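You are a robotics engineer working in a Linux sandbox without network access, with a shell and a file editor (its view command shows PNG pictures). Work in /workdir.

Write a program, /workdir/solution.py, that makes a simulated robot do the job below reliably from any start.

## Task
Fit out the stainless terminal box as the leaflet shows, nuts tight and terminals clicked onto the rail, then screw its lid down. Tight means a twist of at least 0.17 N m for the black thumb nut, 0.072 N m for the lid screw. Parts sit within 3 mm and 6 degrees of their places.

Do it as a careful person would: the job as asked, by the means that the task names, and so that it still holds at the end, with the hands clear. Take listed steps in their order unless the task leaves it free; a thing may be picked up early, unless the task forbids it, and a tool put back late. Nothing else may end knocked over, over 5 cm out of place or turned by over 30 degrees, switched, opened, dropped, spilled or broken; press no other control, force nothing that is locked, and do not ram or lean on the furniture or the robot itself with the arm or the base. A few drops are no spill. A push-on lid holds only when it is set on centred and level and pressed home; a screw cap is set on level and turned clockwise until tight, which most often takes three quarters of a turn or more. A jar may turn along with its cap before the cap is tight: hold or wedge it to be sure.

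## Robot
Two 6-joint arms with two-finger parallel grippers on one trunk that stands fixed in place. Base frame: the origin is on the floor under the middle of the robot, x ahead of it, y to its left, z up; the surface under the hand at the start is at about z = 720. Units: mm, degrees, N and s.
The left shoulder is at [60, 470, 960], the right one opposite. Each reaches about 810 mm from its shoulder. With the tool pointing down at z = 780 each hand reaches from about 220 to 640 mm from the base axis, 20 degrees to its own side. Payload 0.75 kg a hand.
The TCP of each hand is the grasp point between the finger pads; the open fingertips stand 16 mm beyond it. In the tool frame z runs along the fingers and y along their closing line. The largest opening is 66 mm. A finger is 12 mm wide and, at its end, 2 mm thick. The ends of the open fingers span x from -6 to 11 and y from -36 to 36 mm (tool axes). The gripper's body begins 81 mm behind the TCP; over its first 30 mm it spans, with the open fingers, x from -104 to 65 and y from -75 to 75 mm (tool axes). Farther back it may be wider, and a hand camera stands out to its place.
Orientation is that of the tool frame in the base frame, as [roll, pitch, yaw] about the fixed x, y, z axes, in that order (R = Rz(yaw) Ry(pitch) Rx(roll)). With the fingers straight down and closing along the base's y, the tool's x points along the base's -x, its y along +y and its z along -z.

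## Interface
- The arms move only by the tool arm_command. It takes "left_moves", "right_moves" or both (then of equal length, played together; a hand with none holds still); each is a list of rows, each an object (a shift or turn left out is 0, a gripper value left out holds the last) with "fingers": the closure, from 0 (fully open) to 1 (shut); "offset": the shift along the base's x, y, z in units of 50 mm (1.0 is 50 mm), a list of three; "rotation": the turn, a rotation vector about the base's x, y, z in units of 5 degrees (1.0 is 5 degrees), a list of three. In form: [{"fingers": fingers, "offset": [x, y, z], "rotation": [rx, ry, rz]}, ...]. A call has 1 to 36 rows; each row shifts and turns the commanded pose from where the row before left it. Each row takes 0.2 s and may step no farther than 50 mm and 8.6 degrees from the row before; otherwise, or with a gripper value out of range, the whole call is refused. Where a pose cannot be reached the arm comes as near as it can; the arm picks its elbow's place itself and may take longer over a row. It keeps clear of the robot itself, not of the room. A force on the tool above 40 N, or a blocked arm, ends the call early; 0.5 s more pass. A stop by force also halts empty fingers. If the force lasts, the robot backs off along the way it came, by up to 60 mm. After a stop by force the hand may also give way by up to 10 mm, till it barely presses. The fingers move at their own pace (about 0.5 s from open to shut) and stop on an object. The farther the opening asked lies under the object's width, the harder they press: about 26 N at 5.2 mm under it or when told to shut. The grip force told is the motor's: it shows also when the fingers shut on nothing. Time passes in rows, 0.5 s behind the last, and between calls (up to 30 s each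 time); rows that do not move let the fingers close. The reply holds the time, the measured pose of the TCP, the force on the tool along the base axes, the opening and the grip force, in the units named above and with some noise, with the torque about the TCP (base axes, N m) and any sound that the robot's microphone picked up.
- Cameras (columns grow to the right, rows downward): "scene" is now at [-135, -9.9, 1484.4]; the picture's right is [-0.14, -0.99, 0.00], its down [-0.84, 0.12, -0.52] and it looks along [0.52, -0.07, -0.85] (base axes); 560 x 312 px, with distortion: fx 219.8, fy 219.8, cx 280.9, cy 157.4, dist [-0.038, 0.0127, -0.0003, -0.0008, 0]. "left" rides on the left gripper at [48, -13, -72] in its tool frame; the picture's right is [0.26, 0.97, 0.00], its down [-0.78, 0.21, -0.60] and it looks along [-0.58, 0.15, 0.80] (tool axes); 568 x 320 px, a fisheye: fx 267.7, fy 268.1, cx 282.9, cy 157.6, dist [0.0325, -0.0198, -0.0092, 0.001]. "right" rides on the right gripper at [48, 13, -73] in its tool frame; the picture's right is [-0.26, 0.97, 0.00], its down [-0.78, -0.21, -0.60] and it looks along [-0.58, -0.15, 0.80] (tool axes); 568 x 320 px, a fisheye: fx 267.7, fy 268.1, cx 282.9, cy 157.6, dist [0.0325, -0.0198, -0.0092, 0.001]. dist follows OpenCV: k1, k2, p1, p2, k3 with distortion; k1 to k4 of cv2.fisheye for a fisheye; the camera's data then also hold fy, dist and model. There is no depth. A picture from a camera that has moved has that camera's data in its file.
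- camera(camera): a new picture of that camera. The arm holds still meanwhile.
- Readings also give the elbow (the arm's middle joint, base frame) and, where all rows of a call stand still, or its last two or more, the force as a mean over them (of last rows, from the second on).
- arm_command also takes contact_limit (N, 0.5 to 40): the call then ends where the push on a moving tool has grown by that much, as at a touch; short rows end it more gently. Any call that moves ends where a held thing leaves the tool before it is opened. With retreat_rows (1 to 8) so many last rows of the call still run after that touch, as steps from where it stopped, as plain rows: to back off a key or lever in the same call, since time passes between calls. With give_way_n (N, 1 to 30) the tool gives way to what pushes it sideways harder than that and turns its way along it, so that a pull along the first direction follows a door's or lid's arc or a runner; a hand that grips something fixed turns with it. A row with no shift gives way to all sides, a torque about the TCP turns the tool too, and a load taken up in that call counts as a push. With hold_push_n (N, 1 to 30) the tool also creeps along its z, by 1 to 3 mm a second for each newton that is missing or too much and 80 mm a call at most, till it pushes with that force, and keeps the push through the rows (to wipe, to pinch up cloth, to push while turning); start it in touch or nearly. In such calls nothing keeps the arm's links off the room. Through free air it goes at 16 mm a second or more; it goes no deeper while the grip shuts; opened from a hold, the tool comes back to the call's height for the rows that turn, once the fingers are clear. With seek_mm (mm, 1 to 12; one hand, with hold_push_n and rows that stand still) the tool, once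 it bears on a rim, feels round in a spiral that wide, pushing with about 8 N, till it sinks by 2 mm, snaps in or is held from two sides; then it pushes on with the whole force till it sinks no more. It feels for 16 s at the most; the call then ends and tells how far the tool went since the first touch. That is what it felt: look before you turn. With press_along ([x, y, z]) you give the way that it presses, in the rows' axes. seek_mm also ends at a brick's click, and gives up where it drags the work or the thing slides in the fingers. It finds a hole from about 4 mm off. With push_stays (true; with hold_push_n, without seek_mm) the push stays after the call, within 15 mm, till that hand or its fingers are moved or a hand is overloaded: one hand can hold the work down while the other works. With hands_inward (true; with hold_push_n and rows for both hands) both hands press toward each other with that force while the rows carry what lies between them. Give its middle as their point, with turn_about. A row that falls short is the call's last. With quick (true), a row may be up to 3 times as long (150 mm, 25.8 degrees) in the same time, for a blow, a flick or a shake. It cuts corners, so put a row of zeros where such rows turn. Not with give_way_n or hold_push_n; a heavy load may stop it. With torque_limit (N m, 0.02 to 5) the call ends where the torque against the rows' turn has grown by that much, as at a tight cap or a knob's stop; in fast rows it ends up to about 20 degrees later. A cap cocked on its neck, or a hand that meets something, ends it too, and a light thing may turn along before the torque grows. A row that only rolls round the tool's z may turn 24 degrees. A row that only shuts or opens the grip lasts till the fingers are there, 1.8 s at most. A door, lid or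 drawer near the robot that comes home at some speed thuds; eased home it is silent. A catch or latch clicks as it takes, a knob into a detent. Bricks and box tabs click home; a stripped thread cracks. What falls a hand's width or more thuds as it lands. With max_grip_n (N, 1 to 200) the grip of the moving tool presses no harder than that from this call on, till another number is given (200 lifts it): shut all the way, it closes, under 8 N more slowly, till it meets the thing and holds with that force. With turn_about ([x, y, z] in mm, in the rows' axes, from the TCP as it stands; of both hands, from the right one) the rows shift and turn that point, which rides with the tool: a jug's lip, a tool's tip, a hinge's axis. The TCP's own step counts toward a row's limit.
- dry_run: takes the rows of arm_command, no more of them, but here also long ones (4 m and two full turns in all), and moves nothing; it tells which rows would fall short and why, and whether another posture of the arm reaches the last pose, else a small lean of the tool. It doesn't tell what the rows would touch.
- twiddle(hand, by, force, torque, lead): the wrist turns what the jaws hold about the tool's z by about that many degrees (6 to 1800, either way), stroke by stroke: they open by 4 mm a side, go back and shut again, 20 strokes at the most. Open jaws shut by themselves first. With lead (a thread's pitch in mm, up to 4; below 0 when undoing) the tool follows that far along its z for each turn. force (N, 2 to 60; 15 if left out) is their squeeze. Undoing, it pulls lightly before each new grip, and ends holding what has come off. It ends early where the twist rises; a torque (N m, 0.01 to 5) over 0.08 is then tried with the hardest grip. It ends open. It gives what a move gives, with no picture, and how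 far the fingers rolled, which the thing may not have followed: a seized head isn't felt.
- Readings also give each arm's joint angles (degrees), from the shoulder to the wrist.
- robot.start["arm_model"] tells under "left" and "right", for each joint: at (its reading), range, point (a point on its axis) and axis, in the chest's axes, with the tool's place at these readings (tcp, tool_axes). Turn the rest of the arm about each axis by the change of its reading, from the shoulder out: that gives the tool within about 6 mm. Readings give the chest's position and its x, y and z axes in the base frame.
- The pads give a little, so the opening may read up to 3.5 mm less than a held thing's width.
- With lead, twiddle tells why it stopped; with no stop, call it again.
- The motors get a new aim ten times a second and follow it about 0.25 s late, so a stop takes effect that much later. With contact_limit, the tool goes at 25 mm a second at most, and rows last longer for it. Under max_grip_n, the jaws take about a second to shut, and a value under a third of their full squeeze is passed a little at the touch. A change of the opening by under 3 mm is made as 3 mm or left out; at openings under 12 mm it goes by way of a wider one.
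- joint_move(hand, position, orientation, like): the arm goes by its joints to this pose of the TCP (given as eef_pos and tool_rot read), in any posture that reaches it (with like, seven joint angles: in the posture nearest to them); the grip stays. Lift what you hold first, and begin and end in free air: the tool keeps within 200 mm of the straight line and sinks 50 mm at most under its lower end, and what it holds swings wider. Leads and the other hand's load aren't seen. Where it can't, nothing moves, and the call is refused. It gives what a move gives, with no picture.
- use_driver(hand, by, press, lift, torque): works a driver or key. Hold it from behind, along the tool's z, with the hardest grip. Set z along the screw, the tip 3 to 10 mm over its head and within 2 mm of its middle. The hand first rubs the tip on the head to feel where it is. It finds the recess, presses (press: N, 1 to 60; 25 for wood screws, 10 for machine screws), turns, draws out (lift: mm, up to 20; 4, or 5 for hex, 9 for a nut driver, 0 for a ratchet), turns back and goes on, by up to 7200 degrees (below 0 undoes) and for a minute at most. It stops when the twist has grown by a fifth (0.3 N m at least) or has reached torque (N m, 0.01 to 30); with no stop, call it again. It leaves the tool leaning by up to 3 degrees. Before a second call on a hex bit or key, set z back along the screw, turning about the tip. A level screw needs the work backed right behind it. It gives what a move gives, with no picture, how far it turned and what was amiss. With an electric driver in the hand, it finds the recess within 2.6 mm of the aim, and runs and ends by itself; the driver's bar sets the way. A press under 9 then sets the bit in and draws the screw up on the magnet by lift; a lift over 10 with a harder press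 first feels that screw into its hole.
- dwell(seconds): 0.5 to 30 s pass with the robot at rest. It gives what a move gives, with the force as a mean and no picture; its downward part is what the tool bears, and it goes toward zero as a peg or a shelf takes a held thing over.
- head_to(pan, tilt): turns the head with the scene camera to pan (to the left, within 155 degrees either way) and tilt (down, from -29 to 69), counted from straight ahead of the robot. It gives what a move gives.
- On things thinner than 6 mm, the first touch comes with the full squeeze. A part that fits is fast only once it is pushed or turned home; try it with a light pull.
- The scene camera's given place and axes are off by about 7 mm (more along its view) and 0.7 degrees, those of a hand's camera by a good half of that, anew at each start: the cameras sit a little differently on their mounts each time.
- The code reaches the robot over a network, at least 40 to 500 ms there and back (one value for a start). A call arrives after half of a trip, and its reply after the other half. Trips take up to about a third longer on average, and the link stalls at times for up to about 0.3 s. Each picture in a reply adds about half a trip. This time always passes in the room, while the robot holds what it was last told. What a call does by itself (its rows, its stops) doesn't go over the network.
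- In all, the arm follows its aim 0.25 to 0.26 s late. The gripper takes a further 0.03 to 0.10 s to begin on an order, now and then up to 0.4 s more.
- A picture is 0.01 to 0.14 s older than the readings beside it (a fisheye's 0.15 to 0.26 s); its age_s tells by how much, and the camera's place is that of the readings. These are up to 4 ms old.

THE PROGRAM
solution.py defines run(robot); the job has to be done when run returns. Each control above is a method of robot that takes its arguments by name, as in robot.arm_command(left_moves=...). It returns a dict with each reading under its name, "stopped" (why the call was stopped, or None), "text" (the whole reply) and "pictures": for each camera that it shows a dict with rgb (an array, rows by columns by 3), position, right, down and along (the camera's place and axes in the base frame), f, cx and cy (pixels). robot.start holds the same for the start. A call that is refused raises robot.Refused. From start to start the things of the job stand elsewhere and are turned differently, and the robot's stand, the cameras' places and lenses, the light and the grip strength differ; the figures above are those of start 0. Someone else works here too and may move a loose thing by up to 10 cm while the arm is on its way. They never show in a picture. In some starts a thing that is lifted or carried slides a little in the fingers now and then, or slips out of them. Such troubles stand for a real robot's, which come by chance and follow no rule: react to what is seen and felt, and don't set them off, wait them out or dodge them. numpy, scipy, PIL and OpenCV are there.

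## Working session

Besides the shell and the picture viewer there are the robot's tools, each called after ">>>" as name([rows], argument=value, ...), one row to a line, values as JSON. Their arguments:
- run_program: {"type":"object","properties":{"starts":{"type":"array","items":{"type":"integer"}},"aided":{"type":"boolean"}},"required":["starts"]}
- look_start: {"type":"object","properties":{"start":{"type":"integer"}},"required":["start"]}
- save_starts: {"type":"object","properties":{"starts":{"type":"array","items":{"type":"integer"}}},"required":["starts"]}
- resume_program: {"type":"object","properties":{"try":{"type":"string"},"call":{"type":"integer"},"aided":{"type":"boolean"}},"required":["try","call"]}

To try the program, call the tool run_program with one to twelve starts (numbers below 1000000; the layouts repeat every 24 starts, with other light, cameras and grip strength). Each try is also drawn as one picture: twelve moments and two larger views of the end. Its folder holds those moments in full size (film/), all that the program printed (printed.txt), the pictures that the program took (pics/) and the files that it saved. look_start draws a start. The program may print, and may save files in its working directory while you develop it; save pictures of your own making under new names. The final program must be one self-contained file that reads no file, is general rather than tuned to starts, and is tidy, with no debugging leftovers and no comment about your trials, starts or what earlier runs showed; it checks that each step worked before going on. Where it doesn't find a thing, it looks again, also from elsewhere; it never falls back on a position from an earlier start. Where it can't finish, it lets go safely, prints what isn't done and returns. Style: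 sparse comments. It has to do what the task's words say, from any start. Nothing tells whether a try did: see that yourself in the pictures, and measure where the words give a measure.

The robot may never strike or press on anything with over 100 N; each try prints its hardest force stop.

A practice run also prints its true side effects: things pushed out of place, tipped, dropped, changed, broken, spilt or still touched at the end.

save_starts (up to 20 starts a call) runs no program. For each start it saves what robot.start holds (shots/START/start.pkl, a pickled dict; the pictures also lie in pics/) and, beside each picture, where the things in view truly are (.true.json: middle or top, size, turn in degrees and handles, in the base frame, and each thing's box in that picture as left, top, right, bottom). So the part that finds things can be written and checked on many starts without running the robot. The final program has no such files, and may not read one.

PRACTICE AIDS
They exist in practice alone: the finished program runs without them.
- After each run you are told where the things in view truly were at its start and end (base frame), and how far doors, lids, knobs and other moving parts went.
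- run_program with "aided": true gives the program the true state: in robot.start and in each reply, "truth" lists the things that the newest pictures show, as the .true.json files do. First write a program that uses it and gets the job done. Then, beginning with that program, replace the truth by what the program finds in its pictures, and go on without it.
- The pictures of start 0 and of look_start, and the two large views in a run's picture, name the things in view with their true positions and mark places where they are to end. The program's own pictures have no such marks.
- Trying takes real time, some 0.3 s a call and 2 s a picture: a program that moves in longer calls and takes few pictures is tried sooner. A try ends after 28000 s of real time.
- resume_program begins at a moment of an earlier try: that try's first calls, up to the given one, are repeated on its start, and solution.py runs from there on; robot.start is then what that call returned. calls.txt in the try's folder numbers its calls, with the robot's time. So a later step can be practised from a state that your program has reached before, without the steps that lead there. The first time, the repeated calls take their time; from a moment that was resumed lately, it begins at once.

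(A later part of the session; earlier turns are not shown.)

```bash
cd /workdir && cat src/h_plan.py src/i_hand.py
```

```text
# ---------------------------------------------------------------- room for the hand

def lattice(x0, x1, y0, y1, z0, z1, step=22):
    """Points on the surface of a block."""
    lines = [np.linspace(a, b, int(np.ceil((b - a) / step)) + 1) for a, b in ((x0, x1), (y0, y1), (z0, z1))]
    P = np.stack(np.meshgrid(*lines), -1).reshape(-1, 3)
    return P[((P == (x0, y0, z0)) | (P == (x1, y1, z1))).any(1)]


def hand_points():
    """Points of the shut hand, how each moves as it opens, and its class: tip, finger or body."""
    (blade, _), (root, _) = finger_solids()
    rings = [(1 - f) * blade[:4] + f * blade[4:8] for f in (0, 0.1, 0.2, 0.32, 0.45, 0.6, 0.8, 1)]
    rings = [np.r_[r, (r[[0, 2]] + r[[1, 3]]) / 2] for r in rings]
    finger = np.concatenate(rings + [root[4:], (root[:4] + root[[4, 10, 11, 5]]) / 2])
    grade = (np.arange(len(finger)) >= 30).astype(int)
    body = np.concatenate([lattice(-28, 16, -75, 75, -98, -76), lattice(38, 66, -28, 28, -92, -62, 30),
                           lattice(-113, -65, -21, 21, -140, -95, 24), lattice(-62, 30, -30, 30, -190, -100, 46)])
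    return (np.r_[finger, finger * (1, -1, 1), body], np.repeat([0.5, -0.5, 0], [len(finger), len(finger), len(body)]),
            np.r_[grade, grade, np.full(len(body), 2)])


def bench_top(box, step, margin):
    """A grid of points on the bench, to which the box is bolted."""
    x, y = np.meshgrid(np.arange(BENCH[0] + margin, BENCH[1] - margin, step), np.arange(BENCH[2] + margin, BENCH[3] - margin, step))
    return apply(box, np.c_[x.ravel(), y.ravel(), 0 * x.ravel()])


class Terrain:
    """Heights of all that stands on the bench, widened by several margins."""

    CORNER, SIZE, RADII = np.array([-60, -850]), np.array([1000, 1600]), (2, 5, 10, 18, 30, 55)
    POINTS, SLIDE, CLASS = hand_points()
    STAND = [block(-60, 182, -600, 600, TABLE, 835)] + [cylinder(60, 470 * a, 95, TABLE, 1000) for a in SIGNS]
    # for tips, fingers and body: which widening, and how far above it
    TIGHT, ROOMY, WIDE = ((0, 1, 2), (-1, 1, 5)), ((1, 2, 3), (-1, 4, 14)), ((3, 3, 4), (18, 18, 22))

    def __init__(self, things, box):
        self.box = box.pose()
        shapes = [(apply(t.pose(), s.points), t.kind.margin) for t in things for s in t.model.solids]
        self.maps = np.zeros((len(self.RADII), *self.SIZE), np.uint8)
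        for P, margin in sorted(shapes + [(s.points, 0) for s in self.STAND], key=lambda s: s[0][:, 2].max()):
            outline = cv2.convexHull((P[:, :2] - self.CORNER)[:, ::-1].round().astype(np.int32))
            top = int(np.clip(P[:, 2].max() - TABLE + 0.5, 0, 255))
            for heights, radius in zip(self.maps, self.RADII):
                cv2.fillConvexPoly(heights, outline, top)
                cv2.polylines(heights, [outline], True, top, 2 * (radius + margin))

    def above(self, P, level):
        cell = np.clip((P[..., :2] - self.CORNER + 0.5).astype(np.int32), 0, self.SIZE - 1)
        return P[..., 2] - TABLE - self.maps[level, cell[..., 0], cell[..., 1]]

    def free(self, arm, q, opening, *margins):
        """For each set of margins, which postures leave the hand and forearm that much room."""
        T = arm.poses(q).astype(np.float32)
        P = self.POINTS.astype(np.float32) @ np.swapaxes(T[:, :3, :3], 1, 2) + T[:, None, :3, 3]
        P += (np.reshape(opening, (-1, 1)) * self.SLIDE).astype(np.float32)[..., None] * T[:, None, :3, 1]
        joints = chain(q + arm.joints.offset)[2]
        forearm = apply(arm.base.pose(), np.linspace(joints[:, 2], joints[:, 3], 8, axis=1))
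        clear = (self.above(forearm, 5) > 45).all(1)
        return [clear & (self.above(P, np.take(levels, self.CLASS)) > np.take(heights, self.CLASS)).all(1) for levels, heights in margins]

    def passable(self, arm, path, margins):
        path = np.asarray(path)
        if not np.isfinite(path).all() or not self.free(arm, path, max(arm.width, arm.opening), margins)[0].all():
            return False
        if arm.held is None or margins is not self.WIDE:
            return True
        T = arm.poses(path) @ arm.held.local
        P = np.r_[arm.held.model.corners, arm.held.model.P[::4]]
        return (self.above(P @ np.swapaxes(T[:, :3, :3], 1, 2) + T[:, None, :3, 3], 3) > 18).all()

    def rate(self, arm, tools, opening, lean_cost=0.7):
        """How awkward each tool pose is for the arm; inf where it cannot be taken."""
        shape, tools = tools.shape[:-2], tools.reshape(-1, 4, 4)
        cost = np.full(len(tools), np.inf)
        k = np.flatnonzero((np.abs(tools[:, 2, 1]) < 0.2) & (tools[:, 2, 2] < -0.5))
        q = arm.solve(tools[k])
        ok = within_range(q)
        k, q = k[ok], q[ok]
        tight, roomy = self.free(arm, q, np.broadcast_to(opening, shape).ravel()[k], self.TIGHT, self.ROOMY)
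        lean = np.degrees(np.arcsin(tools[k, 2, 0])) / 30
        cost[k] = np.where(tight, 3.0 * ~roomy + strain(q) + lean_cost * lean ** 2 * np.where(lean < 0, 1.6, 1), np.inf)
        return cost.reshape(shape)

    def spots(self, kind, count=9):
        """Free places on the table, spread out, where a part may be set down."""
        room = ndimage.distance_transform_edt(self.maps[0, ::5, ::5] == 0) * 5
        least = np.sort(np.ptp(kind.model.corners, axis=0))[1] / 2 + 14
        P = bench_top(self.box, 10, 50)[:, :2].astype(int)
        P = P[(P[:, 0] > 230) & (P[:, 0] < 620)]
        room = room[tuple(((P - self.CORNER) // 5).T)]
        worth = np.where(room > least, np.minimum(room - least, 50) - 0.12 * np.abs(P[:, 1]) - 0.1 * np.abs(P[:, 0] - 300), -np.inf)
        found = []
        while len(found) < count and np.isfinite(worth.max()):
            found.append(P[worth.argmax()])
            worth[np.linalg.norm(P - found[-1], axis=1) < 65] = -np.inf
        return found

    def stages(self, kind):
        """Poses in which the part could wait on the table."""
        rests = kind.rests[:2 if kind is TERMINAL else 1]
        poses = [shift(x, y, TABLE) @ spin(z=yaw) @ rest for x, y in self.spots(kind) for rest in rests
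                 for yaw in range(0, 360, 15 if kind.mass > 0.05 else 30)]
        outline = np.r_[kind.model.corners, kind.model.P[::3]]
        return np.array([T for T in poses if (self.above(apply(T, outline) * (1, 1, 0), 2) == -TABLE).all()]).reshape(-1, 4, 4)


def strain(q):
    """Grows as a posture nears the joints' limits, a straight elbow or a straight wrist."""
    return (np.maximum(JOINT_LOW + (10, 10, 16, 25, 14, 25) - q, 0) + np.maximum(q - JOINT_HIGH + (10, 6, 10, 25, 8, 25), 0)) @ (0.1, 0.2, 0.13, 0.08, 0.12, 0.08)


def eased(a, b, pace=1.0):
    """Joint path from a to b, one posture for each row."""
    T = forward(np.linspace(a, b, 5))
    length = sum(np.linalg.norm(gap(v, u).reshape(2, 3), axis=1) for u, v in zip(T, T[1:]))
    n = int((length / (40, 7)).max() / pace) + 2
    speed = np.minimum(np.minimum(np.arange(n), np.arange(n)[::-1]) * 0.6 + 0.4, 1)
    return a + np.outer(np.cumsum(speed) / speed.sum(), b - a)


def ladder(arm, q):
    """Postures that lift the hand from q, straight up as far as the arm's reach lets it."""
    rungs, T = [q], arm.poses(q)
    for height in (20, 45, 75, 110, 150, 200, 260):
        U = shift(z=height) @ T
        wrist = U[:3, 3] - HAND * U[:3, 2] - arm.base.pose()[:3, 3]
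        U[:2, 3] -= unit(wrist[:2]) * max(0, np.hypot(*wrist[:2]) - np.sqrt(max(601 ** 2 - wrist[2] ** 2, 0)))
        r = arm.solve(U)
        rungs.append(r if within_range(r, 4) and np.abs(r - rungs[-1]).max() < 35 else rungs[-1] - (0, 5, 0, 0, 0, 0))
    return rungs + [np.r_[q[0], arm.home[1:5], q[5]]]


def route(terrain, arm, goal):
    """A joint path that rises, crosses over everything with room to spare and comes down."""
    ends = [ladder(arm, q) for q in (arm.q, goal)]
    usable = []
    for rungs in ends:
        usable.append([])
        for i, q in enumerate(rungs):
            if i > 2 and not terrain.passable(arm, np.linspace(rungs[i - 1], q, 6)[1:], Terrain.TIGHT):
                break
            if terrain.passable(arm, [q], Terrain.WIDE):
                usable[-1].append(i)
    up, down = ends
    for i, j in sorted(((i, j) for i in usable[0] for j in usable[1]), key=lambda p: p[0] ** 1.5 + p[1] ** 1.5):
        across = eased(up[i], down[j], 0.7 if arm.load > 0.1 else 1)
        if terrain.passable(arm, np.r_[[up[i]], eased(up[i], down[j], 0.3)], Terrain.WIDE):
            return climb(up[:i + 1]) + list(across) + climb(down[j::-1])
    raise Trouble("no free way for the arm")


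def climb(rungs):
    return [q for a, b in zip(rungs, rungs[1:]) for q in np.linspace(a, b, 3)[1:]]


# ---------------------------------------------------------------- which hand takes a part, how, and where to

REGRASP = 5.0


class Move:
    """One carry: the arm, its grasp, the twin under which the part is taken, and where it goes."""

    def __init__(self, cost, arm, grasp, twin, place, final):
        self.cost, self.arm, self.grasp, self.twin, self.place, self.final = cost, arm, grasp, twin, place, final


def skew_grasps(terrain, arms, thing):
    """The handiest grasps from any side, good enough to bring a small part into the open."""
    T, corners = thing.pose(), thing.model.corners - thing.model.middle
    up = T[2, :3]
    found, height = [], np.ptp(corners @ up)
    for yaw in range(0, 180, 5):
        y = T[:3, :3].T @ turn((0, 0, yaw)) @ EY
        width, skew = 2 * np.abs(corners @ y).max(), np.degrees(np.arccos(min(1, np.abs(y).max())))
        for aside, level in ((0, -0.2), (0, 0.1), (-0.25, 0.1), (0.25, 0.1)) if width < 60 else ():
            point = thing.model.middle + level * height * up + aside * thing.model.radius * np.cross(y, up)
            found += grip(point, y, width, 8 + skew / 5 + 8 * abs(aside) + 5 * level, final=False, leans=range(-55, 60, 5), down=-up)
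    cost = rating(terrain, arms, T[None], found).reshape(len(arms), -1).min(0)
    return [found[i] for i in np.argsort(cost)[:60]]


def rating(terrain, arms, poses, grasps, lean_cost=0.7, spare=11):
    """Cost of holding a part in each pose (rows) with each arm and grasp (columns)."""
    tools, opening = np.array([g.tool for g in grasps]), np.array([min(g.opening, g.width + spare) for g in grasps])
    extra = np.array([g.cost / 2 for g in grasps])
    return np.concatenate([terrain.rate(a, poses[:, None] @ tools, opening, lean_cost) + extra for a in arms], 1).astype(np.float32)


def plan(terrain, arms, thing, goals, spare, stroke=0):
    """The first of the cheapest series of carries that brings a part to one of the goal poses."""
    kind, grasps, here = thing.kind, thing.kind.grasps, thing.pose()
    starts, ends = rating(terrain, arms, here @ np.array(kind.twins), grasps), rating(terrain, arms, np.array(goals), grasps, 2.5, spare)
    ends[:, np.tile([not g.final for g in grasps], len(arms))] = np.inf
    ends = np.mean([np.roll(ends, i, 0) for i in range(stroke + 1)], 0)
    total, stages = starts.min(0) + ends, np.zeros((0, 4, 4))
    if not total.min() < REGRASP:
        stages = terrain.stages(kind)
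        held = rating(terrain, arms, stages, grasps)
        left = (held + ends.min(0)).min(1, initial=np.inf) + REGRASP
        for _ in range(2):
            left = np.minimum(left, (held + (held + left[:, None]).min(0, initial=np.inf)).min(1, initial=np.inf) + REGRASP)
        left += np.linalg.norm(stages[:, :2, 3] - here[:2, 3], axis=1) / 400
        total = np.r_[total, starts.min(0) + held + left[:, None]]
        if not np.isfinite(total.min()) and kind.model.radius < 40 and len(stages):
            grasps, spots = skew_grasps(terrain, arms, thing), terrain.spots(kind)
            stages = np.array([shift(*p) @ spin(z=yaw) @ shift(*-thing.middle()[:2]) @ here for p in spots for yaw in range(0, 360, 30)])
            starts, far = rating(terrain, arms, here[None], grasps), np.repeat(np.arange(len(spots)) / 3, 12)
            total = np.r_[np.full((len(goals), starts.size), np.inf), starts + rating(terrain, arms, stages, grasps) + far[:, None] + 4 * REGRASP]
    place, column = np.unravel_index(total.argmin(), total.shape)
    final = place < len(goals)
    return Move(total[place, column], arms[column // len(grasps)], grasps[column % len(grasps)], kind.twins[starts[:, column].argmin()],
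                place if final else stages[place - len(goals)], final)


def free_stage(terrain, arm, thing):
    """The handiest place on the table for the part that the arm holds."""
    stages = terrain.stages(thing.kind)
    if not arm.grasp.square:
        stages = np.array([shift(*p, TABLE) @ spin(z=yaw) @ thing.kind.resting(thing.kind.nearest_rest(thing.pose())[:3, :3])
                           for p in terrain.spots(thing.kind) for yaw in range(0, 360, 30)]).reshape(-1, 4, 4)
    cost = rating(terrain, [arm], stages, [arm.grasp])[:, 0] + np.linalg.norm(stages[:, :2, 3] - thing.middle()[:2], axis=1) / 400
    if not np.isfinite(cost).any():
        raise Trouble(f"no room for the {thing}")
    return stages[cost.argmin()]


def best_stroke(terrain, arms, T, grasps, opening):
    """Arm, grasp and falling yaws of the best clockwise stroke about the upright axis of T."""
    yaws, options = np.arange(0, -360, -6), []
    frames = np.array([T @ spin(z=a) for a in yaws])
    for arm in arms:
        for grasp in grasps:
            tools = frames @ grasp.tool
            cost, q = terrain.rate(arm, tools, opening), arm.solve(tools)
            cost[~(np.abs(q - np.roll(q, 1, 0)).max(1) < 20)] = np.inf
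            for n in (30, 24, 20, 16, 12, 10, 8, 6, 4):
                mean = np.mean([np.roll(cost, -i) for i in range(n + 1)], 0) / 2 + 25 / n
                options.append((mean.min(), arm, grasp, yaws[mean.argmin()] - 6 * np.arange(n + 1)))
    return min(options, key=lambda o: o[0])


# ---------------------------------------------------------------- looking round, taking and setting down

class Handler(Bench):
    """Moves the hands over the bench."""

    def __init__(self, robot):
        super().__init__(robot)
        self.random = np.random.default_rng(0)
        self.lenses = {a: View(robot.start["pictures"][a.side], a.camera, [(finger_model(66.0), a.tool)]) for a in self.arms}
        self.open_area = {a: ~grow(view.blind, 9) & view.inside(view.grid, 16) for a, view in self.lenses.items()}

    def terrain(self, but=None):
        return Terrain([t for t in self.known() if t is not but and all(t is not a.held for a in self.arms)], self.box)

    def go(self, arm, q, rest=2):
        """Takes an arm to a posture in free air, with the other one parked."""
        terrain = self.terrain()
        for other in self.arms:
            if other is not arm and np.abs(other.q - other.home).max() > 8:
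                other.follow(route(terrain, other, other.home), learn=True)
        arm.follow(route(terrain, arm, q), rest, learn=True)
        if not arm.anchored:
            arm.anchor()

    def begin(self):
        """Parks the arms and finds the box, first with the head, then with each hand."""
        for arm in self.arms:
            arm.follow(list(eased(arm.q, arm.q - (0, 9, 0, 0, 0, 0))) + list(eased(arm.q - (0, 9, 0, 0, 0, 0), arm.home)), 1)
            arm.anchor()
        for pan, tilt, widen in ((0, 52, 1), (-10, 58, 1.3), (10, 46, 1.6), (0, 60, 2)):
            self.robot.head_to(pan=pan, tilt=tilt)
            self.overview(self.robot.camera(camera="scene")["pictures"]["scene"], widen)
            if all(t.parent for t in self.fixtures):
                break
        else:
            raise Trouble("the box and its neighbours are not to be seen")
        for arm in self.arms[::-1]:
            self.calibrate(arm)

    def calibrate(self, arm):
        """Views the box from several sides, which tells how the arm's readings are off."""
        points, taken = apply(self.box.pose(), BOX.model.corners[:48:2]), []
        for _ in range(7):
            _, q, _ = self.vantage([arm], points, 430 if not taken else 380, taken, height=275 if not taken else 0, occlusion=False)
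            self.go(arm, q)
            taken.append(q)
            if self.look(arm, [self.box], strict=True).get(self.box):
                arm.sightings += 1
            if arm.sightings == 3:
                return
        raise Trouble(f"the {arm.side} camera does not make out the box")

    def vantage(self, arms, points, reach, taken=(), height=0, occlusion=True):
        """An arm and posture from which the camera sees many of the points, and which ones."""
        terrain, n, options = self.terrain(), 2500, []
        for arm in arms:
            angles = self.random.uniform((-180, -30, -14), (180, 50, 14), (n, 3))
            R = Rotation.from_euler("ZYX", angles, degrees=True).as_matrix() @ turn((0, 180, 0))
            mark = arm.camera.local[:3, 3] + np.outer(self.random.uniform(0.6, 0.9, n) * reach, (-0.33, 0, 0.94))
            T = np.tile(np.eye(4), (n, 1, 1))
            T[:, :3, :3], T[:, :3, 3] = R, points[self.random.integers(len(points), size=n)] - np.einsum("nij,nj->ni", R, mark)
            q = arm.solve(T)
            q = q[within_range(q) & (T[:, 2, 3] > TABLE + height)]
            q = q[strain(q) < 1.5]
            q = q[terrain.free(arm, q, 66, Terrain.WIDE)[0]][:400]
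            eyes, lens = arm.poses(q) @ arm.camera.local, self.lenses[arm]
            Q = (points - eyes[:, None, :3, 3]) @ eyes[:, :3, :3]
            U = np.clip(lens.pixels(Q), 0, lens.size - 1).astype(int)
            far = np.linalg.norm(Q, axis=2)
            seen = self.open_area[arm][U[..., 1], U[..., 0]] & (far < reach) & (eyes[:, None, 2, 3] - points[:, 2] > 0.55 * far)
            worth = 1 / (1 + (np.abs(q - arm.q) * (2, 2, 2, 1, 1, 1)).max(1, initial=0) / 300)
            for old in taken:
                worth *= np.minimum(0.2 + np.abs(q - old).max(1, initial=0) / 70, 1)
            for i in np.argsort(-worth * seen.sum(1))[:10]:
                for t in (self.box, self.leaflet, self.stand) if occlusion else ():
                    I = inv(t.pose())
                    seen[i] &= t.model.entry(apply(I, eyes[i, :3, 3]), (points - eyes[i, :3, 3]) @ I[:3, :3].T) > 0.99
                options.append((worth[i] * seen[i].sum(), arm, q[i], seen[i]))
        if not options:
            raise Trouble("no place to look from")
        return max(options, key=lambda o: o[0])[1:]

    def search(self, done, reach, near=None):
        """Looks over the bench, or round a place on it, until done() holds."""
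        points = bench_top(self.box.pose(), 24, 8)
        points = points[(points[:, 0] > 180) & (self.terrain().above(points, 0) > -2)] + (0, 0, 3)
        weight = apply(inv(self.box.pose()), points)[:, 0] > -290
        points = points[weight if near is None else np.linalg.norm(points[:, :2] - near[:2], axis=1) < 140]
        for _ in range(30):
            if done() or len(points) < 3:
                break
            arm, q, seen = self.vantage(self.arms, points, reach)
            if seen.sum() < 3:
                break
            arm.opening = 66
            self.go(arm, q)
            self.look(arm, find=True)
            points = points[~seen]
        return done()

    def hover(self, terrain, arm, T, distance):
        """A posture short of a tool pose from which the way to it is straight and free."""
        for slant in (1, 0.5, 0):
            away = unit(EZ * (1 - slant) - slant * T[:3, 2])
            path = arm.solve(np.array([pose(away * d) @ T for d in np.linspace(8, distance, 6)]))
            if within_range(path, 4).all() and terrain.passable(arm, path, Terrain.TIGHT):
                return path[-1]
        return ladder(arm, arm.solve(T))[2]

    def pick(self, thing, move):
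        arm, grasp, terrain = move.arm, move.grasp, self.terrain(thing)
        thing.local = thing.local @ move.twin
        planned = thing.pose() @ grasp.tool
        arm.opening = grasp.opening
        q = self.hover(terrain, arm, planned, 50)
        arm.opening = 66 if terrain.free(arm, q[None], 66, Terrain.ROOMY)[0][0] else grasp.opening
        self.go(arm, q)
        if not self.look(arm, [thing], find=True).get(thing):
            raise Trouble(f"the {thing} is not where it was")
        T = thing.pose() @ grasp.tool
        if np.abs(gap(T, planned)).max() > 3 and not np.isfinite(self.terrain(thing).rate(arm, T, grasp.opening)):
            raise Trouble(f"the {thing} needs another grasp")
        arm.jaws(grasp.opening)
        way = arm.pose()[:3, 3] - T[:3, 3]
        arm.line(pose(way * 0.35) @ T, learn=True)
        arm.settle(pose(way * 0.35) @ T, 1.5, 2.5, 2, tries=3)
        arm.line(T, 8)
        arm.settle(T, *((0.9, 0.8) if thing.kind is SCREW else (1.3, 1.3)), 2, learn=False)
        before = thing.within(arm.tool)
        arm.jaws(0)
        if not grasp.width - (5 if grasp.square else 25) < arm.width < grasp.width + 3 or arm.width < 1:
            arm.jaws(min(66, grasp.opening + 4))
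            arm.line(pose(way) @ T)
            thing.loosen(spread(4, 4, 0, 0, 0, 10))
            raise Trouble(f"the fingers missed the {thing}")
        self.take(arm, thing, grasp, before)
        arm.line(shift(z=12) @ arm.pose())

    def take(self, arm, thing, grasp, before):
        """The fingers have centred and squared the part along their closing line."""
        thing.attach(arm.tool, spread(0.5, 10, 0.5, 10, 1.5, 10))
        thing.local = before
        if grasp.square:
            thing.pin(inv(grasp.tool), 1e3, 0.4, 1e3, 1.5, 1e3, 1.0)
        arm.held, arm.grasp, arm.load, arm.holding_width = thing, grasp, thing.kind.mass, arm.width

    def recheck(self, arm, *others):
        """Finds how the held part lies in the fingers now, since it may have slid."""
        thing = arm.held
        if arm.width < arm.holding_width - 3 and arm.width < 0.5 * arm.grasp.width:
            raise Trouble(f"the {thing} has left the fingers")
        for slide, twist in ((1.0, 2.5), (4, 10)):
            thing.loosen(spread(slide, 0.1, slide, twist / 3, twist, twist / 6))
            if self.look(arm, [*others, thing]).get(thing):
                return True
        return False

    def let_go(self, arm, parent, opening):
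        thing = arm.held
        thing.attach(parent, spread(0, 0))
        arm.held, arm.load = None, 0.0
        arm.jaws(opening)

    def back_off(self, arm, thing, distance=50):
        arm.line(arm.poses(self.hover(self.terrain(thing), arm, arm.pose(), distance)), rest=1)

    def set_down(self, arm, place):
        """Leaves the held part on the table."""
        thing, terrain = arm.held, self.terrain()

        def tool():
            for local in (thing.local, inv(arm.grasp.tool)):
                T = place @ inv(local)
                T[2, 3] += TABLE - apply(T @ thing.local, thing.model.corners)[:, 2].min()
                if np.isfinite(terrain.rate(arm, shift(z=1) @ T, arm.grasp.opening)):
                    break
            return T

        self.go(arm, arm.solve(shift(z=30) @ tool()))
        self.recheck(arm)
        T = tool()
        arm.line(shift(z=5) @ T)
        arm.settle(shift(z=5) @ T, 3, 3, 2, tries=2, learn=False)
        for _ in range(3):
            arm.line(shift(z=-2) @ T)
            if arm.pose()[2, 3] < T[2, 3] + 1:
                break
        self.let_go(arm, self.world, arm.grasp.opening)
        thing.loosen(spread(2, 2, 20, 30, 30, 4 if arm.grasp.square else 15))
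        thing.pin(thing.kind.nearest_rest(thing.local), 1e3, 1e3, 0.15, 0.2, 0.2, 1e3)
        self.back_off(arm, thing)

    def locate(self, choices):
        """Makes sure that the place of one of these parts is known."""
        def found():
            return any(t.parent is not None for t in choices)

        for near, reach in [(t.last_seen, 330) for t in choices if t.last_seen is not None][:2] + [(None, 380), (None, 280)]:
            if self.search(found, reach, near):
                return
        raise Trouble(f"no {choices[0]} is to be seen")

    def fetch(self, choices, goals, spare=11, stroke=0):
        """Gets one of some like parts into a hand that can bring it to a goal pose."""
        self.locate(choices)
        for _ in range(7):
            moves = [(plan(self.terrain(t), self.arms, t, goals(), spare, stroke), t) for t in choices if t.parent is not None]
            move, thing = min(moves, key=lambda m: m[0].cost, default=(None, choices[0]))
            if move is None or not np.isfinite(move.cost):
                raise Trouble(f"no {thing} within reach")
            self.pick(thing, move)
            if move.final:
                return move
            self.set_down(move.arm, move.place)
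            choices = [thing]
        raise Trouble(f"no good grasp on the {thing}")

    def lift_clear(self, arm):
        arm.follow(climb(ladder(arm, arm.q)[:3]), 1)
        arm.anchor()

    def recover(self):
        """After trouble: brings the hands into free air and empties them."""
        for arm in self.arms:
            thing = arm.held
            if thing is None and arm.width < 60 and arm.opening < 3:
                arm.jaws(min(66, arm.width + 8))
            if not self.terrain().passable(arm, [arm.q], Terrain.WIDE) or not arm.anchored:
                self.lift_clear(arm)
            if thing is None:
                continue
            arm.jaws(0)
            if arm.width < max(0.5 * arm.grasp.width, arm.holding_width - 8):
                thing.forget()
                arm.held, arm.load = None, 0.0
                arm.jaws(66)
            else:
                self.set_down(arm, free_stage(self.terrain(), arm, thing))
```

```bash
cd /workdir && cat src/j_job.py; cat harness.py; cat exp4.py; cat p1.py
```

```text
# ---------------------------------------------------------------- fitting the parts

class Seat:
    """Where a part belongs in a frame; it is let go at `release` and first meets its mate `entry` above that."""

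    def __init__(self, frame, local, entry, clear, release=np.eye(4)):
        self.frame, self.local, self.entry, self.clear, self.release = frame, local, entry, clear, release

    def pose(self):
        return self.frame.pose() @ self.local @ self.release


class Job(Handler):
    def aim(self, arm, seat, height=0.0, aside=np.zeros(6)):
        return nudge(shift(z=height) @ seat.pose() @ arm.twin, aside) @ inv(arm.held.local)

    def height(self, thing, seat):
        return thing.pose()[2, 3] - seat.pose()[2, 3]

    def offer(self, choices, seat, spare=11, stroke=0):
        """Brings a part to just above where it meets its mate."""
        twins = choices[0].kind.twins
        move = self.fetch(choices, lambda: [seat.pose() @ twin for twin in twins], spare, stroke)
        arm = move.arm
        arm.twin = twins[move.place]
        self.go(arm, arm.solve(self.aim(arm, seat, seat.clear)))
        self.recheck(arm, self.box)
        return arm

    def steer(self, arm, seat, height, aside=np.zeros(6), across=0.7, **options):
        thing = arm.held
        angle = np.clip(40 / thing.model.radius, 0.35, 2.0)
        return arm.settle(self.aim(arm, seat, height, aside), across, 2.0, (max(angle, 1), max(angle, 1), angle), thing.local[:3, 3], **options)

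    def line_up(self, arm, seat, aside=np.zeros(6)):
        arm.line(self.aim(arm, seat, seat.entry + 6, aside), 10, learn=True)
        self.steer(arm, seat, seat.entry + 5, aside, 1.5, tries=2)
        self.recheck(arm, self.box)
        self.steer(arm, seat, seat.entry + 4, aside, learn=False)

    def wiggle(self, arm, seat, radius, press, turns=3, aside=np.zeros(6)):
        """Presses lightly and circles, so that a part on the rim of its hole drops in."""
        thing = arm.held
        height, f = self.height(thing, seat), np.linspace(0, 1, 8 * turns + 1)[1:]
        r, a = radius * np.minimum(1.2 * f, 9 - 9 * f), 2 * np.pi * turns * f
        yaw = np.degrees(r / thing.model.radius) * np.sin(1.6 * a) * (thing.model.radius > 40)
        path = [self.aim(arm, seat, height, d + aside) for d in np.c_[r * np.cos(a), r * np.sin(a), np.zeros((len(f), 3)), yaw]]
        arm.follow(arm.solve(np.array(path)), push=-press * EZ)

    def lower(self, arm, seat, to, step=6, aside=np.zeros(6), pushes=(0, 1.2, 2.5)):
        """Goes down by steps, pushing a little where it sticks, and tells whether the part got so far."""
        thing, stuck = arm.held, 0
        for _ in range(20):
            before = self.height(thing, seat)
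            if before < to + 0.7 or stuck == len(pushes):
                break
            goal = max(to - 1.5, before - step)
            q = arm.toward(self.aim(arm, seat, goal, aside), thing.local[:3, 3], np.array([0.7, 0.7, 1, 1, 1, 0.5]))
            arm.follow(np.linspace(arm.q, q, 3)[1:], push=np.outer((0.5, 1), -pushes[stuck] * EZ))
            stuck = stuck + 1 if before - self.height(thing, seat) < 0.25 * (before - goal) else 0
        return self.height(thing, seat) < to + 0.7

    def work_down(self, arm, seat, to, radii, aside=np.zeros(6), slack=0.7):
        """Lowers the held part, with a wiggle wherever it is held up."""
        for radius in (*radii, None):
            self.lower(arm, seat, to, aside=aside)
            if self.height(arm.held, seat) < to + slack:
                return True
            if radius:
                self.wiggle(arm, seat, radius, 2.0, 2 + (radius > 3), aside)
        return False

    def insert(self, arm, seat, to, slack=2.0, aside=np.zeros(6), radii=(2.5, 4.5)):
        """Gets the held part past the rim of its mate and down to a height."""
        for _ in range(3):
            self.line_up(arm, seat, aside)
            if self.work_down(arm, seat, max(to, seat.entry - 3.5), radii, aside) and self.work_down(arm, seat, to, (1.5, 3), aside, slack):
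                return
        raise Trouble(f"the {arm.held} does not go in")

    def press(self, arm, forces):
        """Presses the held part down ever harder until it snaps in."""
        q, snapped = arm.q, False
        for force in forces:
            arm.follow([q] * 3, 1, push=np.outer((force - 4, force - 2, force), -EZ))
            snapped = arm.heard("snap", "click")
            if snapped:
                break
        arm.follow([arm.q] * 2, 1, push=np.outer((force / 2, 0.5), -EZ))
        return snapped

    def leave(self, arm, seat, opening, exact=0.7):
        thing = arm.held
        self.let_go(arm, seat.frame, opening)
        thing.local = thing.local @ inv(arm.twin)
        thing.loosen(spread(1, 1, 20, 10, 10, 2))
        thing.pin(seat.local, exact, exact, 1.5, 1, 1, exact)
        thing.fitted = True
        self.back_off(arm, thing)
        return thing

    def check(self, arm, thing, seat):
        """Looks whether the part lies in its seat; if it lies elsewhere, it counts as loose again."""
        thing.loosen(spread(1, 1, 1.5, *[60 / thing.model.radius] * 3))
        taken = []
        while not self.look(arm, [self.box, thing]).get(thing) and len(taken) < 3:
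            _, q, _ = self.vantage([arm], apply(thing.pose(), thing.model.corners), 300 + thing.model.radius, taken)
            self.go(arm, q)
            taken.append(q)
            thing.loosen(spread(1.5, 1.5, 2, *[100 / thing.model.radius] * 3))
        off = gap(thing.within(seat.frame), seat.local)
        if np.linalg.norm(off[:3]) > 3.5 or np.linalg.norm(off[3:]) > 6:
            thing.fitted = False
            raise Trouble(f"the {thing} does not lie in its place")

    def loose(self, things, colour=None):
        return [t for t in things if not t.fitted and colour in (None, t.colour)]

    def fit_plate(self):
        seat = Seat(self.box, shift(z=POST_TOP), 9, 60, shift(z=13) @ spin(x=5))
        arm = self.offer([self.plate], seat, 5)
        self.insert(arm, seat, -3, 7)
        self.check(arm, self.leave(arm, seat, 17), seat)

    def fit_rail(self):
        seat = Seat(self.box, shift(z=PLATE_TOP), STUD_TOP - PLATE_TOP, 45)
        arm = self.offer([self.rail], seat)
        self.insert(arm, seat, 0)
        self.press(arm, (6, 12))
        self.check(arm, self.leave(arm, seat, 43), seat)

    def start_nut(self, stud):
        seat = Seat(self.box, shift(*stud, RAIL_FLOOR), STUD_TOP - RAIL_FLOOR - 6.5, 34, shift(z=6.5))
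        arm = self.offer(self.loose(self.nuts), seat, 7)
        self.insert(arm, seat, 0, 3)
        self.leave(arm, seat, 31, 0.3)

    def fit_terminal(self, place):
        seat = Seat(self.box, shift(ROW_PITCH * (place - 4), 0, RAIL_TOP - 5), 5, 43)
        arm = self.offer(self.loose(self.terminals, ROW[place]), seat)
        aside = np.r_[4.5 * self.box.pose()[:3, 0], 0, 0, 0]
        self.steer(arm, seat, seat.clear - 4, aside, 1.5)
        self.insert(arm, seat, 0.5, 1.8, aside, (2, 3))
        for _ in range(3):
            self.steer(arm, seat, self.height(arm.held, seat), -0.1 * aside, 0.8, learn=False, push=-EZ)
            self.recheck(arm, self.box)
            off = gap(arm.held.within(self.box), seat.local @ arm.twin)
            if np.linalg.norm(off[:2]) < 1.8:
                break
        if np.linalg.norm(off[:2]) > 2.7 or not self.press(arm, (10, 14, 18, 23)):
            raise Trouble(f"the {arm.held} does not click onto the rail")
        self.look(arm, [self.box, self.leave(arm, seat, 59)])

    def fit_entry(self, x):
        seat = Seat(self.box, shift(x, -76.25, NOTCH_FLOOR), BOX_TOP - NOTCH_FLOOR, 48)
        arm = self.offer(self.loose(self.entries), seat)
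        self.insert(arm, seat, 0)
        self.press(arm, (8, 14, 20))
        self.check(arm, self.leave(arm, seat, 38), seat)

    def fit_lid(self):
        seat = Seat(self.box, shift(z=LID_SEAT), 7.5, 30)
        arm = self.offer([self.lid], seat)
        self.insert(arm, seat, 0)
        self.press(arm, (8, 16))
        self.check(arm, self.leave(arm, seat, arm.grasp.opening), seat)

    def start_screw(self, hole):
        seat = Seat(self.lid, shift(*hole, LID_THICKNESS), 11.5, 30, shift(z=6))
        arm = self.offer(self.loose(self.screws), seat)
        self.insert(arm, seat, 0, 4)
        self.leave(arm, seat, 15, 0.3)

    def screw_down(self, frame, local, grasps, turns, twist):
        """Turns a nut or screw clockwise, stroke by stroke, until it resists with this much twist."""
        thing = min((t for t in self.nuts + self.screws if t.fitted), key=lambda t: np.linalg.norm((t.pose() - frame.pose() @ local)[:3, 3]))
        terrain, width, lower = self.terrain(thing), grasps[0].width, 0.0
        cost, arm, grasp, yaws = best_stroke(terrain, self.arms, frame.pose() @ local, grasps, width + 7)
        if not np.isfinite(cost):
            raise Trouble(f"no room to turn the {thing}")
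        span = yaws[0] - yaws[-1]

        def tools():
            return np.array([frame.pose() @ local @ shift(z=-lower) @ spin(z=a) @ grasp.tool
                             for a in np.linspace(yaws[0], yaws[-1], int(span / 7.6) + 2)])

        arm.opening = width + 7
        self.go(arm, self.hover(terrain, arm, tools()[0], 30))
        self.look(arm, [self.box, frame])
        arm.line(tools()[0], learn=True)
        felt, misses = [], 0
        for _ in range(int(360 * turns / span) + 4):
            arm.settle(tools()[0], 1.6, 1.3, 2.5, tries=3)
            path = arm.solve(tools())
            arm.follow(path[1:], push=-1.5 * EZ, jaws=(0, 0))
            gripped, cracked = arm.width > 0.8 * width, arm.heard("crack")
            felt.append(arm.twist() * gripped)
            arm.follow(np.r_[[arm.q], path[-2::-1]], 1, learn=True, jaws=(1, width + 7))
            if not gripped:
                misses, lower = misses + 1, min(lower + 1, 3)
                self.look(arm, [self.box, frame])
            if min(felt[-2:]) > twist and len(felt) > 1 or misses > 8 or cracked:
                break
        self.back_off(arm, thing, 35)
        if not min(felt[-2:]) > twist:
            raise Trouble(f"the {thing} does not get tight")

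    def tighten_nut(self, stud):
        self.screw_down(self.box, shift(*stud, RAIL_FLOOR), NUT_TURNING, 10, 0.33)

    def tighten_screw(self, hole):
        self.screw_down(self.lid, shift(*hole, LID_THICKNESS), SCREW_TURNING, 9, 0.17)

    def steps(self):
        yield "the mounting plate", self.fit_plate
        yield "the rail", self.fit_rail
        for n, stud in enumerate(STUDS, 1):
            yield f"thumb nut {n}", partial(self.start_nut, stud)
            yield f"tightening thumb nut {n}", partial(self.tighten_nut, stud)
        for n, colour in enumerate(ROW):
            yield f"terminal {n + 1} ({colour})", partial(self.fit_terminal, n)
        for n, x in enumerate(NOTCHES, 1):
            yield f"cable entry {n}", partial(self.fit_entry, x)
        yield "the lid", self.fit_lid
        for n, hole in enumerate(LID_HOLES, 1):
            yield f"lid screw {n}", partial(self.start_screw, hole)
            yield f"tightening lid screw {n}", partial(self.tighten_screw, hole)

    def attempt(self, step, tries=6):
        for left in range(tries)[::-1]:
            try:
                self.recover()
                return step()
            except Trouble as trouble:
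                print(trouble)
                if not left:
                    raise
"""Development only: logging, overlays, saved states, watchdog."""
import os,sys,time,threading,pickle,io,traceback
import numpy as np, cv2
import job, dev
from job import *
T0=time.time(); LOG=None; R=None
def say(*a):
    LOG.write(f"{R.n} {R.t:.0f} "+' '.join(str(x) for x in a)+'\n'); LOG.flush()
def f1(v,n=1): return '['+' '.join(f'{x:.{n}f}' for x in np.ravel(v))+']'
class Spy:
    def __init__(s,robot,n=0): s.r=robot; s.start=robot.start; s.Refused=robot.Refused; s.n=n; s.t=0; s.rec=[]; s.pics=0; s.side=None
    def __getattr__(s,name):
        fn=getattr(s.r,name)
        def call(**k):
            if time.time()-T0>s.limit: raise SystemExit('time limit')
            s.n+=1
            try: o=fn(**k)
            except s.Refused as e: say('REFUSED',name,str(e)[:200]); raise
            s.t=o.get('time',s.t); s.pics+=name=='camera'
            if name=='camera' and o.get('truth'):
                tr=o['truth']['things'] if isinstance(o['truth'],dict) else o['truth']
                tr=[u for u in tr if u['foot_top_z'][0]>721 and 'driver' not in u['name']]
                if tr: say('  TRUE',' | '.join(f"{u['name'][-9:]} {f1(u['centre'],0)} y{u['yaw']:.0f} t{u['tilt']}" for u in tr))
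            if name!='camera':
                t=o.get('text','')
                extra=[l for l in t.split('\n') if l and not any(l.startswith(p) for p in ('time','left_','right_','chest','head','left joints','right joints')) and 'joints allow' not in l and 'stops so far' not in l]
                if extra or o.get('stopped'): say('  TEXT',name,o.get('stopped'),' / '.join(extra)[:400])
            return o
        return call
SHARED={id(v):k for k,v in vars(job).items() if isinstance(v,Kind)}
SHARED.update({id(v.model):k+'.model' for k,v in vars(job).items() if isinstance(v,Kind)})
def dumps(b):
    f=io.BytesIO(); p=pickle.Pickler(f); p.persistent_id=lambda o:'robot' if o is b.robot else 'none' if o is getattr(b,'view',0) else SHARED.get(id(o)); 
    for v in b.lenses.values():
        for k in ('grid','blind'): v.__dict__.pop(k,None)
        v.image=v.rgb=v.source=None
    p.dump(b); return f.getvalue()
def loads(data,robot):
    u=pickle.Unpickler(io.BytesIO(data)); u.persistent_load=lambda k:robot if k=='robot' else None if k=='none' else eval(k,vars(job)); return u.load()
def save(b,tag=''):
    open(f'state_{R.n}.pkl','wb').write(dumps(b)); say('STATE',R.n,tag)
def wrap_method(cls,name,after=None,before=None):
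    fn=getattr(cls,name)
    def w(self,*a,**k):
        if before: before(self,*a,**k)
        try: r=fn(self,*a,**k)
        except Trouble as e:
            if not getattr(e,'told',0): say('TROUBLE in',name,':',e); e.told=1
            raise
        if after: after(r,self,*a,**k)
        return r
    setattr(cls,name,w)
def lean(T): return f'{np.degrees(np.arcsin(T[2,0])):.0f}'
DUMPS=[0]
def install():
    study=Bench.study
    def st(b,view,first=(),find=False,strict=False):
        t=time.process_time(); data=dumps(b); was={id(u) for u in b.known()}; dev.tracks()
        r=study(b,view,first,find,strict)
        new=[f'+{u}{f1(u.middle(),0)}' for u in b.known() if id(u) not in was]+[f'-{u}' for u in b.things if id(u) in was and u.parent is None]
        h=view.arm.held
        say(f'  look {view.arm.side[0]} {time.process_time()-t:.1f}s',dev.tracks()[:200],*new,('inhand '+f1(gap(h.local,inv(view.arm.grasp.tool)))) if h else '')
        cv2.imwrite(f'ov/{R.n:04d}.jpg',dev.draw(view,b),[cv2.IMWRITE_JPEG_QUALITY,80])
        if (ALL or not all(r.get(u) for u in first) or any(x[0]=='-' for x in new)) and DUMPS[0]<(400 if ALL else 40):
            DUMPS[0]+=1; pickle.dump((data,view.arm.side,view.source,[b.things.index(u) for u in first],find,strict),open(f'ov/{R.n:04d}.pkl','wb'))
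        return r
    Bench.study=st
    init=View.__init__
    def vi(s,picture,*a,**k): init(s,picture,*a,**k); s.source=picture if s.rgb is not None and not isinstance(s,dict) else None
    View.__init__=vi
    send=Arm.send
    def sd(a,aims,*x,**k):
        q0=a.q
        try: send(a,aims,*x,**k)
        finally: R.rec.append((R.n,a.side,q0,np.array(aims[-1]),a.q,a.sag(a.q),a.lag.copy(),a.reply[a.side+'_ft_force'],a.reply[a.side+'_torque'],a.width,a.opening,a.load,len(aims)))
    Arm.send=sd
    wrap_method(Arm,'line',lambda r,a,T,*x,**k:say('   line',f1(gap(a.pose(),T))))
    wrap_method(Arm,'settle',lambda r,a,T,*x,**k:say('   settle',r,f1(gap(a.pose(),T))))
    wrap_method(Arm,'jaws',lambda r,a,o,**k:say(f'   jaws {o:.1f} -> {a.width} {a.reply[a.side+"_grip_force"]}N'))
    wrap_method(Handler,'go',lambda r,b,a,q,*x,**k:say('  go',a.side[0],f1(q,0),f1(gap(a.pose(),a.poses(q)))))
    wrap_method(Handler,'pick',before=lambda b,t,m:say(f' PICK {t} {f1(t.middle(),0)} {m.arm.side} cost {m.cost:.1f} lean {lean(t.pose()@m.twin@m.grasp.tool)} w {m.grasp.width:.0f} final {m.final} square {m.grasp.square}'))
    wrap_method(Handler,'set_down',before=lambda b,a,p:say(f' SET {f1(p[:3,3],0)} lean {lean(p@a.grasp.tool)}'))
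    wrap_method(Job,'lower',lambda r,b,a,s,to,*x,**k:say(f'  lower to {to:.1f}: {r} h {b.height(a.held,s):.1f}',f1(gap(a.held.pose(),s.pose()@a.twin))))
    wrap_method(Job,'wiggle',lambda r,b,a,s,*x,**k:say(f'  wiggle {x}: h {b.height(a.held,s):.1f}',f1(gap(a.held.pose(),s.pose()@a.twin))))
    for n in ('fetch','search','calibrate','locate','recover','lift_clear'): wrap_method(Handler,n)
    for n in ('insert',): wrap_method(Job,n)
    wrap_method(Job,'press',lambda r,b,a,f:say(f'  press {f}: {r}'))
    wrap_method(Job,'check',lambda r,b,a,t,s:say(f'  CHECK {t}',f1(gap(t.within(s.frame),s.local))))
    for n in [n for n in vars(Job) if n.startswith(('fit_','start_','tighten_'))]:
        wrap_method(Job,n,lambda r,b,*a,n=n:(say('DONE',n,*a,'lags',*[f1(u.lag[:,0],2) for u in b.arms]),save(b)),lambda b,*a,n=n:say('STEP',n,*a))
    bs=job.best_stroke
    def bs2(*a): r=bs(*a); say(f' STROKE {r[1].side} cost {r[0]:.1f} span {r[3][0]-r[3][-1]} lean {lean(r[2].tool)}'); return r
    job.best_stroke=bs2
    tw=Arm.twist
    def tw2(a): r=tw(a); say(f'   twist {r:.3f} lag6 {(a.aim-a.q)[5]:.2f} w {a.width} g {a.reply[a.side+"_grip_force"]} tip',f1(apply(a.pose(),TIP))); return r
    Arm.twist=tw2
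ALL=False
def main(robot,task,limit=1500,state=None,all_looks=False):
    global LOG,R,ALL
    ALL=all_looks
    t=threading.Timer(limit+200,lambda:os._exit(3)); t.daemon=True; t.start()
    os.makedirs('ov',exist_ok=True); LOG=open('log.txt','w'); R=Spy(robot,int(state.split('_')[-1][:-4]) if state else 0); R.limit=limit
    install(); n=int(os.getcwd().split('start')[-1].split('_')[0]); b=None
    try:
        b=loads(open('/workdir/runs/'+state,'rb').read(),R) if state else Job(R)
        task(b,n)
    except BaseException as e:
        say(traceback.format_exc()[-1500:]); print('ENDED:',repr(e)[:200])
        if b: save(b,'at the end')
    finally:
        t.cancel(); pickle.dump(R.rec,open('rec.pkl','wb')); print(f'calls {R.n} pics {R.pics} robot {R.t:.0f}s real {time.time()-T0:.0f}s cpu {time.process_time():.0f}s')
from exp import *
def part(b,n,pick,tries=3):
    opening(b,n,lambda b:b.parts[:-2])
    for name,step in b.steps():
        if any(p in name for p in pick):
            try: b.attempt(step,tries)
            except Trouble as e: say('GAVE UP',name,e); print('GAVE UP',name); return
    say('ALL DONE')
PLAN={3:('plate','rail','nut'),6:('plate','rail','nut'),2:('plate','rail','nut'),4:('the lid','screw'),9:('the lid','screw'),16:('the lid','screw'),5:('entry','the lid','screw'),
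 8:('plate','rail','terminal'),11:('plate','rail','terminal'),18:('plate','rail','terminal'),17:('entry','the lid','screw')}
def task(b,n): part(b,n,PLAN[n])
from dev import *
import sys
BOXES={0:(465,-50),1:(465,-100),2:(415,-100),5:(515,50),8:(465,-50),9:(465,-50),13:(565,-100),15:(515,-100),23:(515,-100),16:(415,100),17:(415,0),22:(415,0),21:(515,-50)}
BOXES.update({k:(465,50) for k in (3,4,6,7,10,12)}); BOXES.update({k:(465,0) for k in (11,14,18,19,20)})
LEAF=pickle.load(open('/workdir/leaf.pkl','rb'))
import os; BIG=os.environ.get('BIG')
def staged(s,cls=Bench):
    b=cls(Fake(s)); x,y=BOXES[s%24]; Z=spread(0,0)
    b.box.reset(b.world,shift(x,y,TABLE)@spin(z=-90),Z); b.leaflet.reset(b.world,shift(x,y,0)@LEAF.get(s%24,shift(240,0,TABLE)),Z)
    b.strip.reset(b.world,shift(x+80,y-265,TABLE)@spin(z=-90),Z); b.stand.reset(b.world,shift(x,y-385,TABLE),Z)
    for t in truth(s):
        n=NAME.get(t['name'],t['name']); c=[u for u in b.parts if str(u)==n and u.parent is None]
        if c:
            u=c[0]; rest=u.kind.rests[1 if u.kind is TERMINAL and t['tilt']<45 else 0]
            u.reset(b.world,shift(*t['centre'][:2],TABLE)@spin(z=t['yaw'])@rest,Z)
    return b
def seats(b):
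    yield b.plate,shift(z=22)@spin(x=7)
    yield b.rail,shift(z=12)
    for n,(x,y) in zip(b.nuts,STUDS): yield n,shift(x,y,13.5)
    for i,t in enumerate(b.terminals): yield t,shift(-52+13*i,0,22)
    for e,x in zip(b.entries,NOTCHES): yield e,shift(x,-76.25,39.5)
    yield b.lid,shift(z=64.5)
if __name__=='__main__':
  for s in map(int,sys.argv[1:]):
    b=staged(s); t0=time.time(); out=[]
    for th,L in seats(b):
        if th.parent is None: continue
        if BIG and th.kind.mass<.05: th.local=b.box.pose()@L; continue
        goals=[b.box.pose()@L@w for w in th.kind.twins]; txt=''
        for n in range(4):
            ter=Terrain([t for t in b.known() if t is not th],b.box)
            m=plan(ter,b.arms,th,goals,5)
            if not np.isfinite(m.cost): txt+='FAIL'+str(th.middle()[:2].round()); break
            A=th.pose()@m.twin@m.grasp.tool; P=goals[m.place] if m.final else m.place; B=P@m.grasp.tool
            txt+=(f'[{m.cost:.0f}]' if n==0 else '')+f"{m.arm.side[0].upper()}{'' if m.grasp.square else '*'}{np.degrees(np.arcsin(A[2,0])):.0f}>{np.degrees(np.arcsin(B[2,0])):.0f} "
            th.local=P
            if m.final: break
        th.local=goals[0] if th is not b.plate else b.box.pose()@shift(z=9)
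        if "FAIL" in txt or "*" in txt or th.kind.mass>.05: out.append(str(th)[:3]+txt.strip())
    print(s,round(time.time()-t0),' | '.join(out),flush=True)
```

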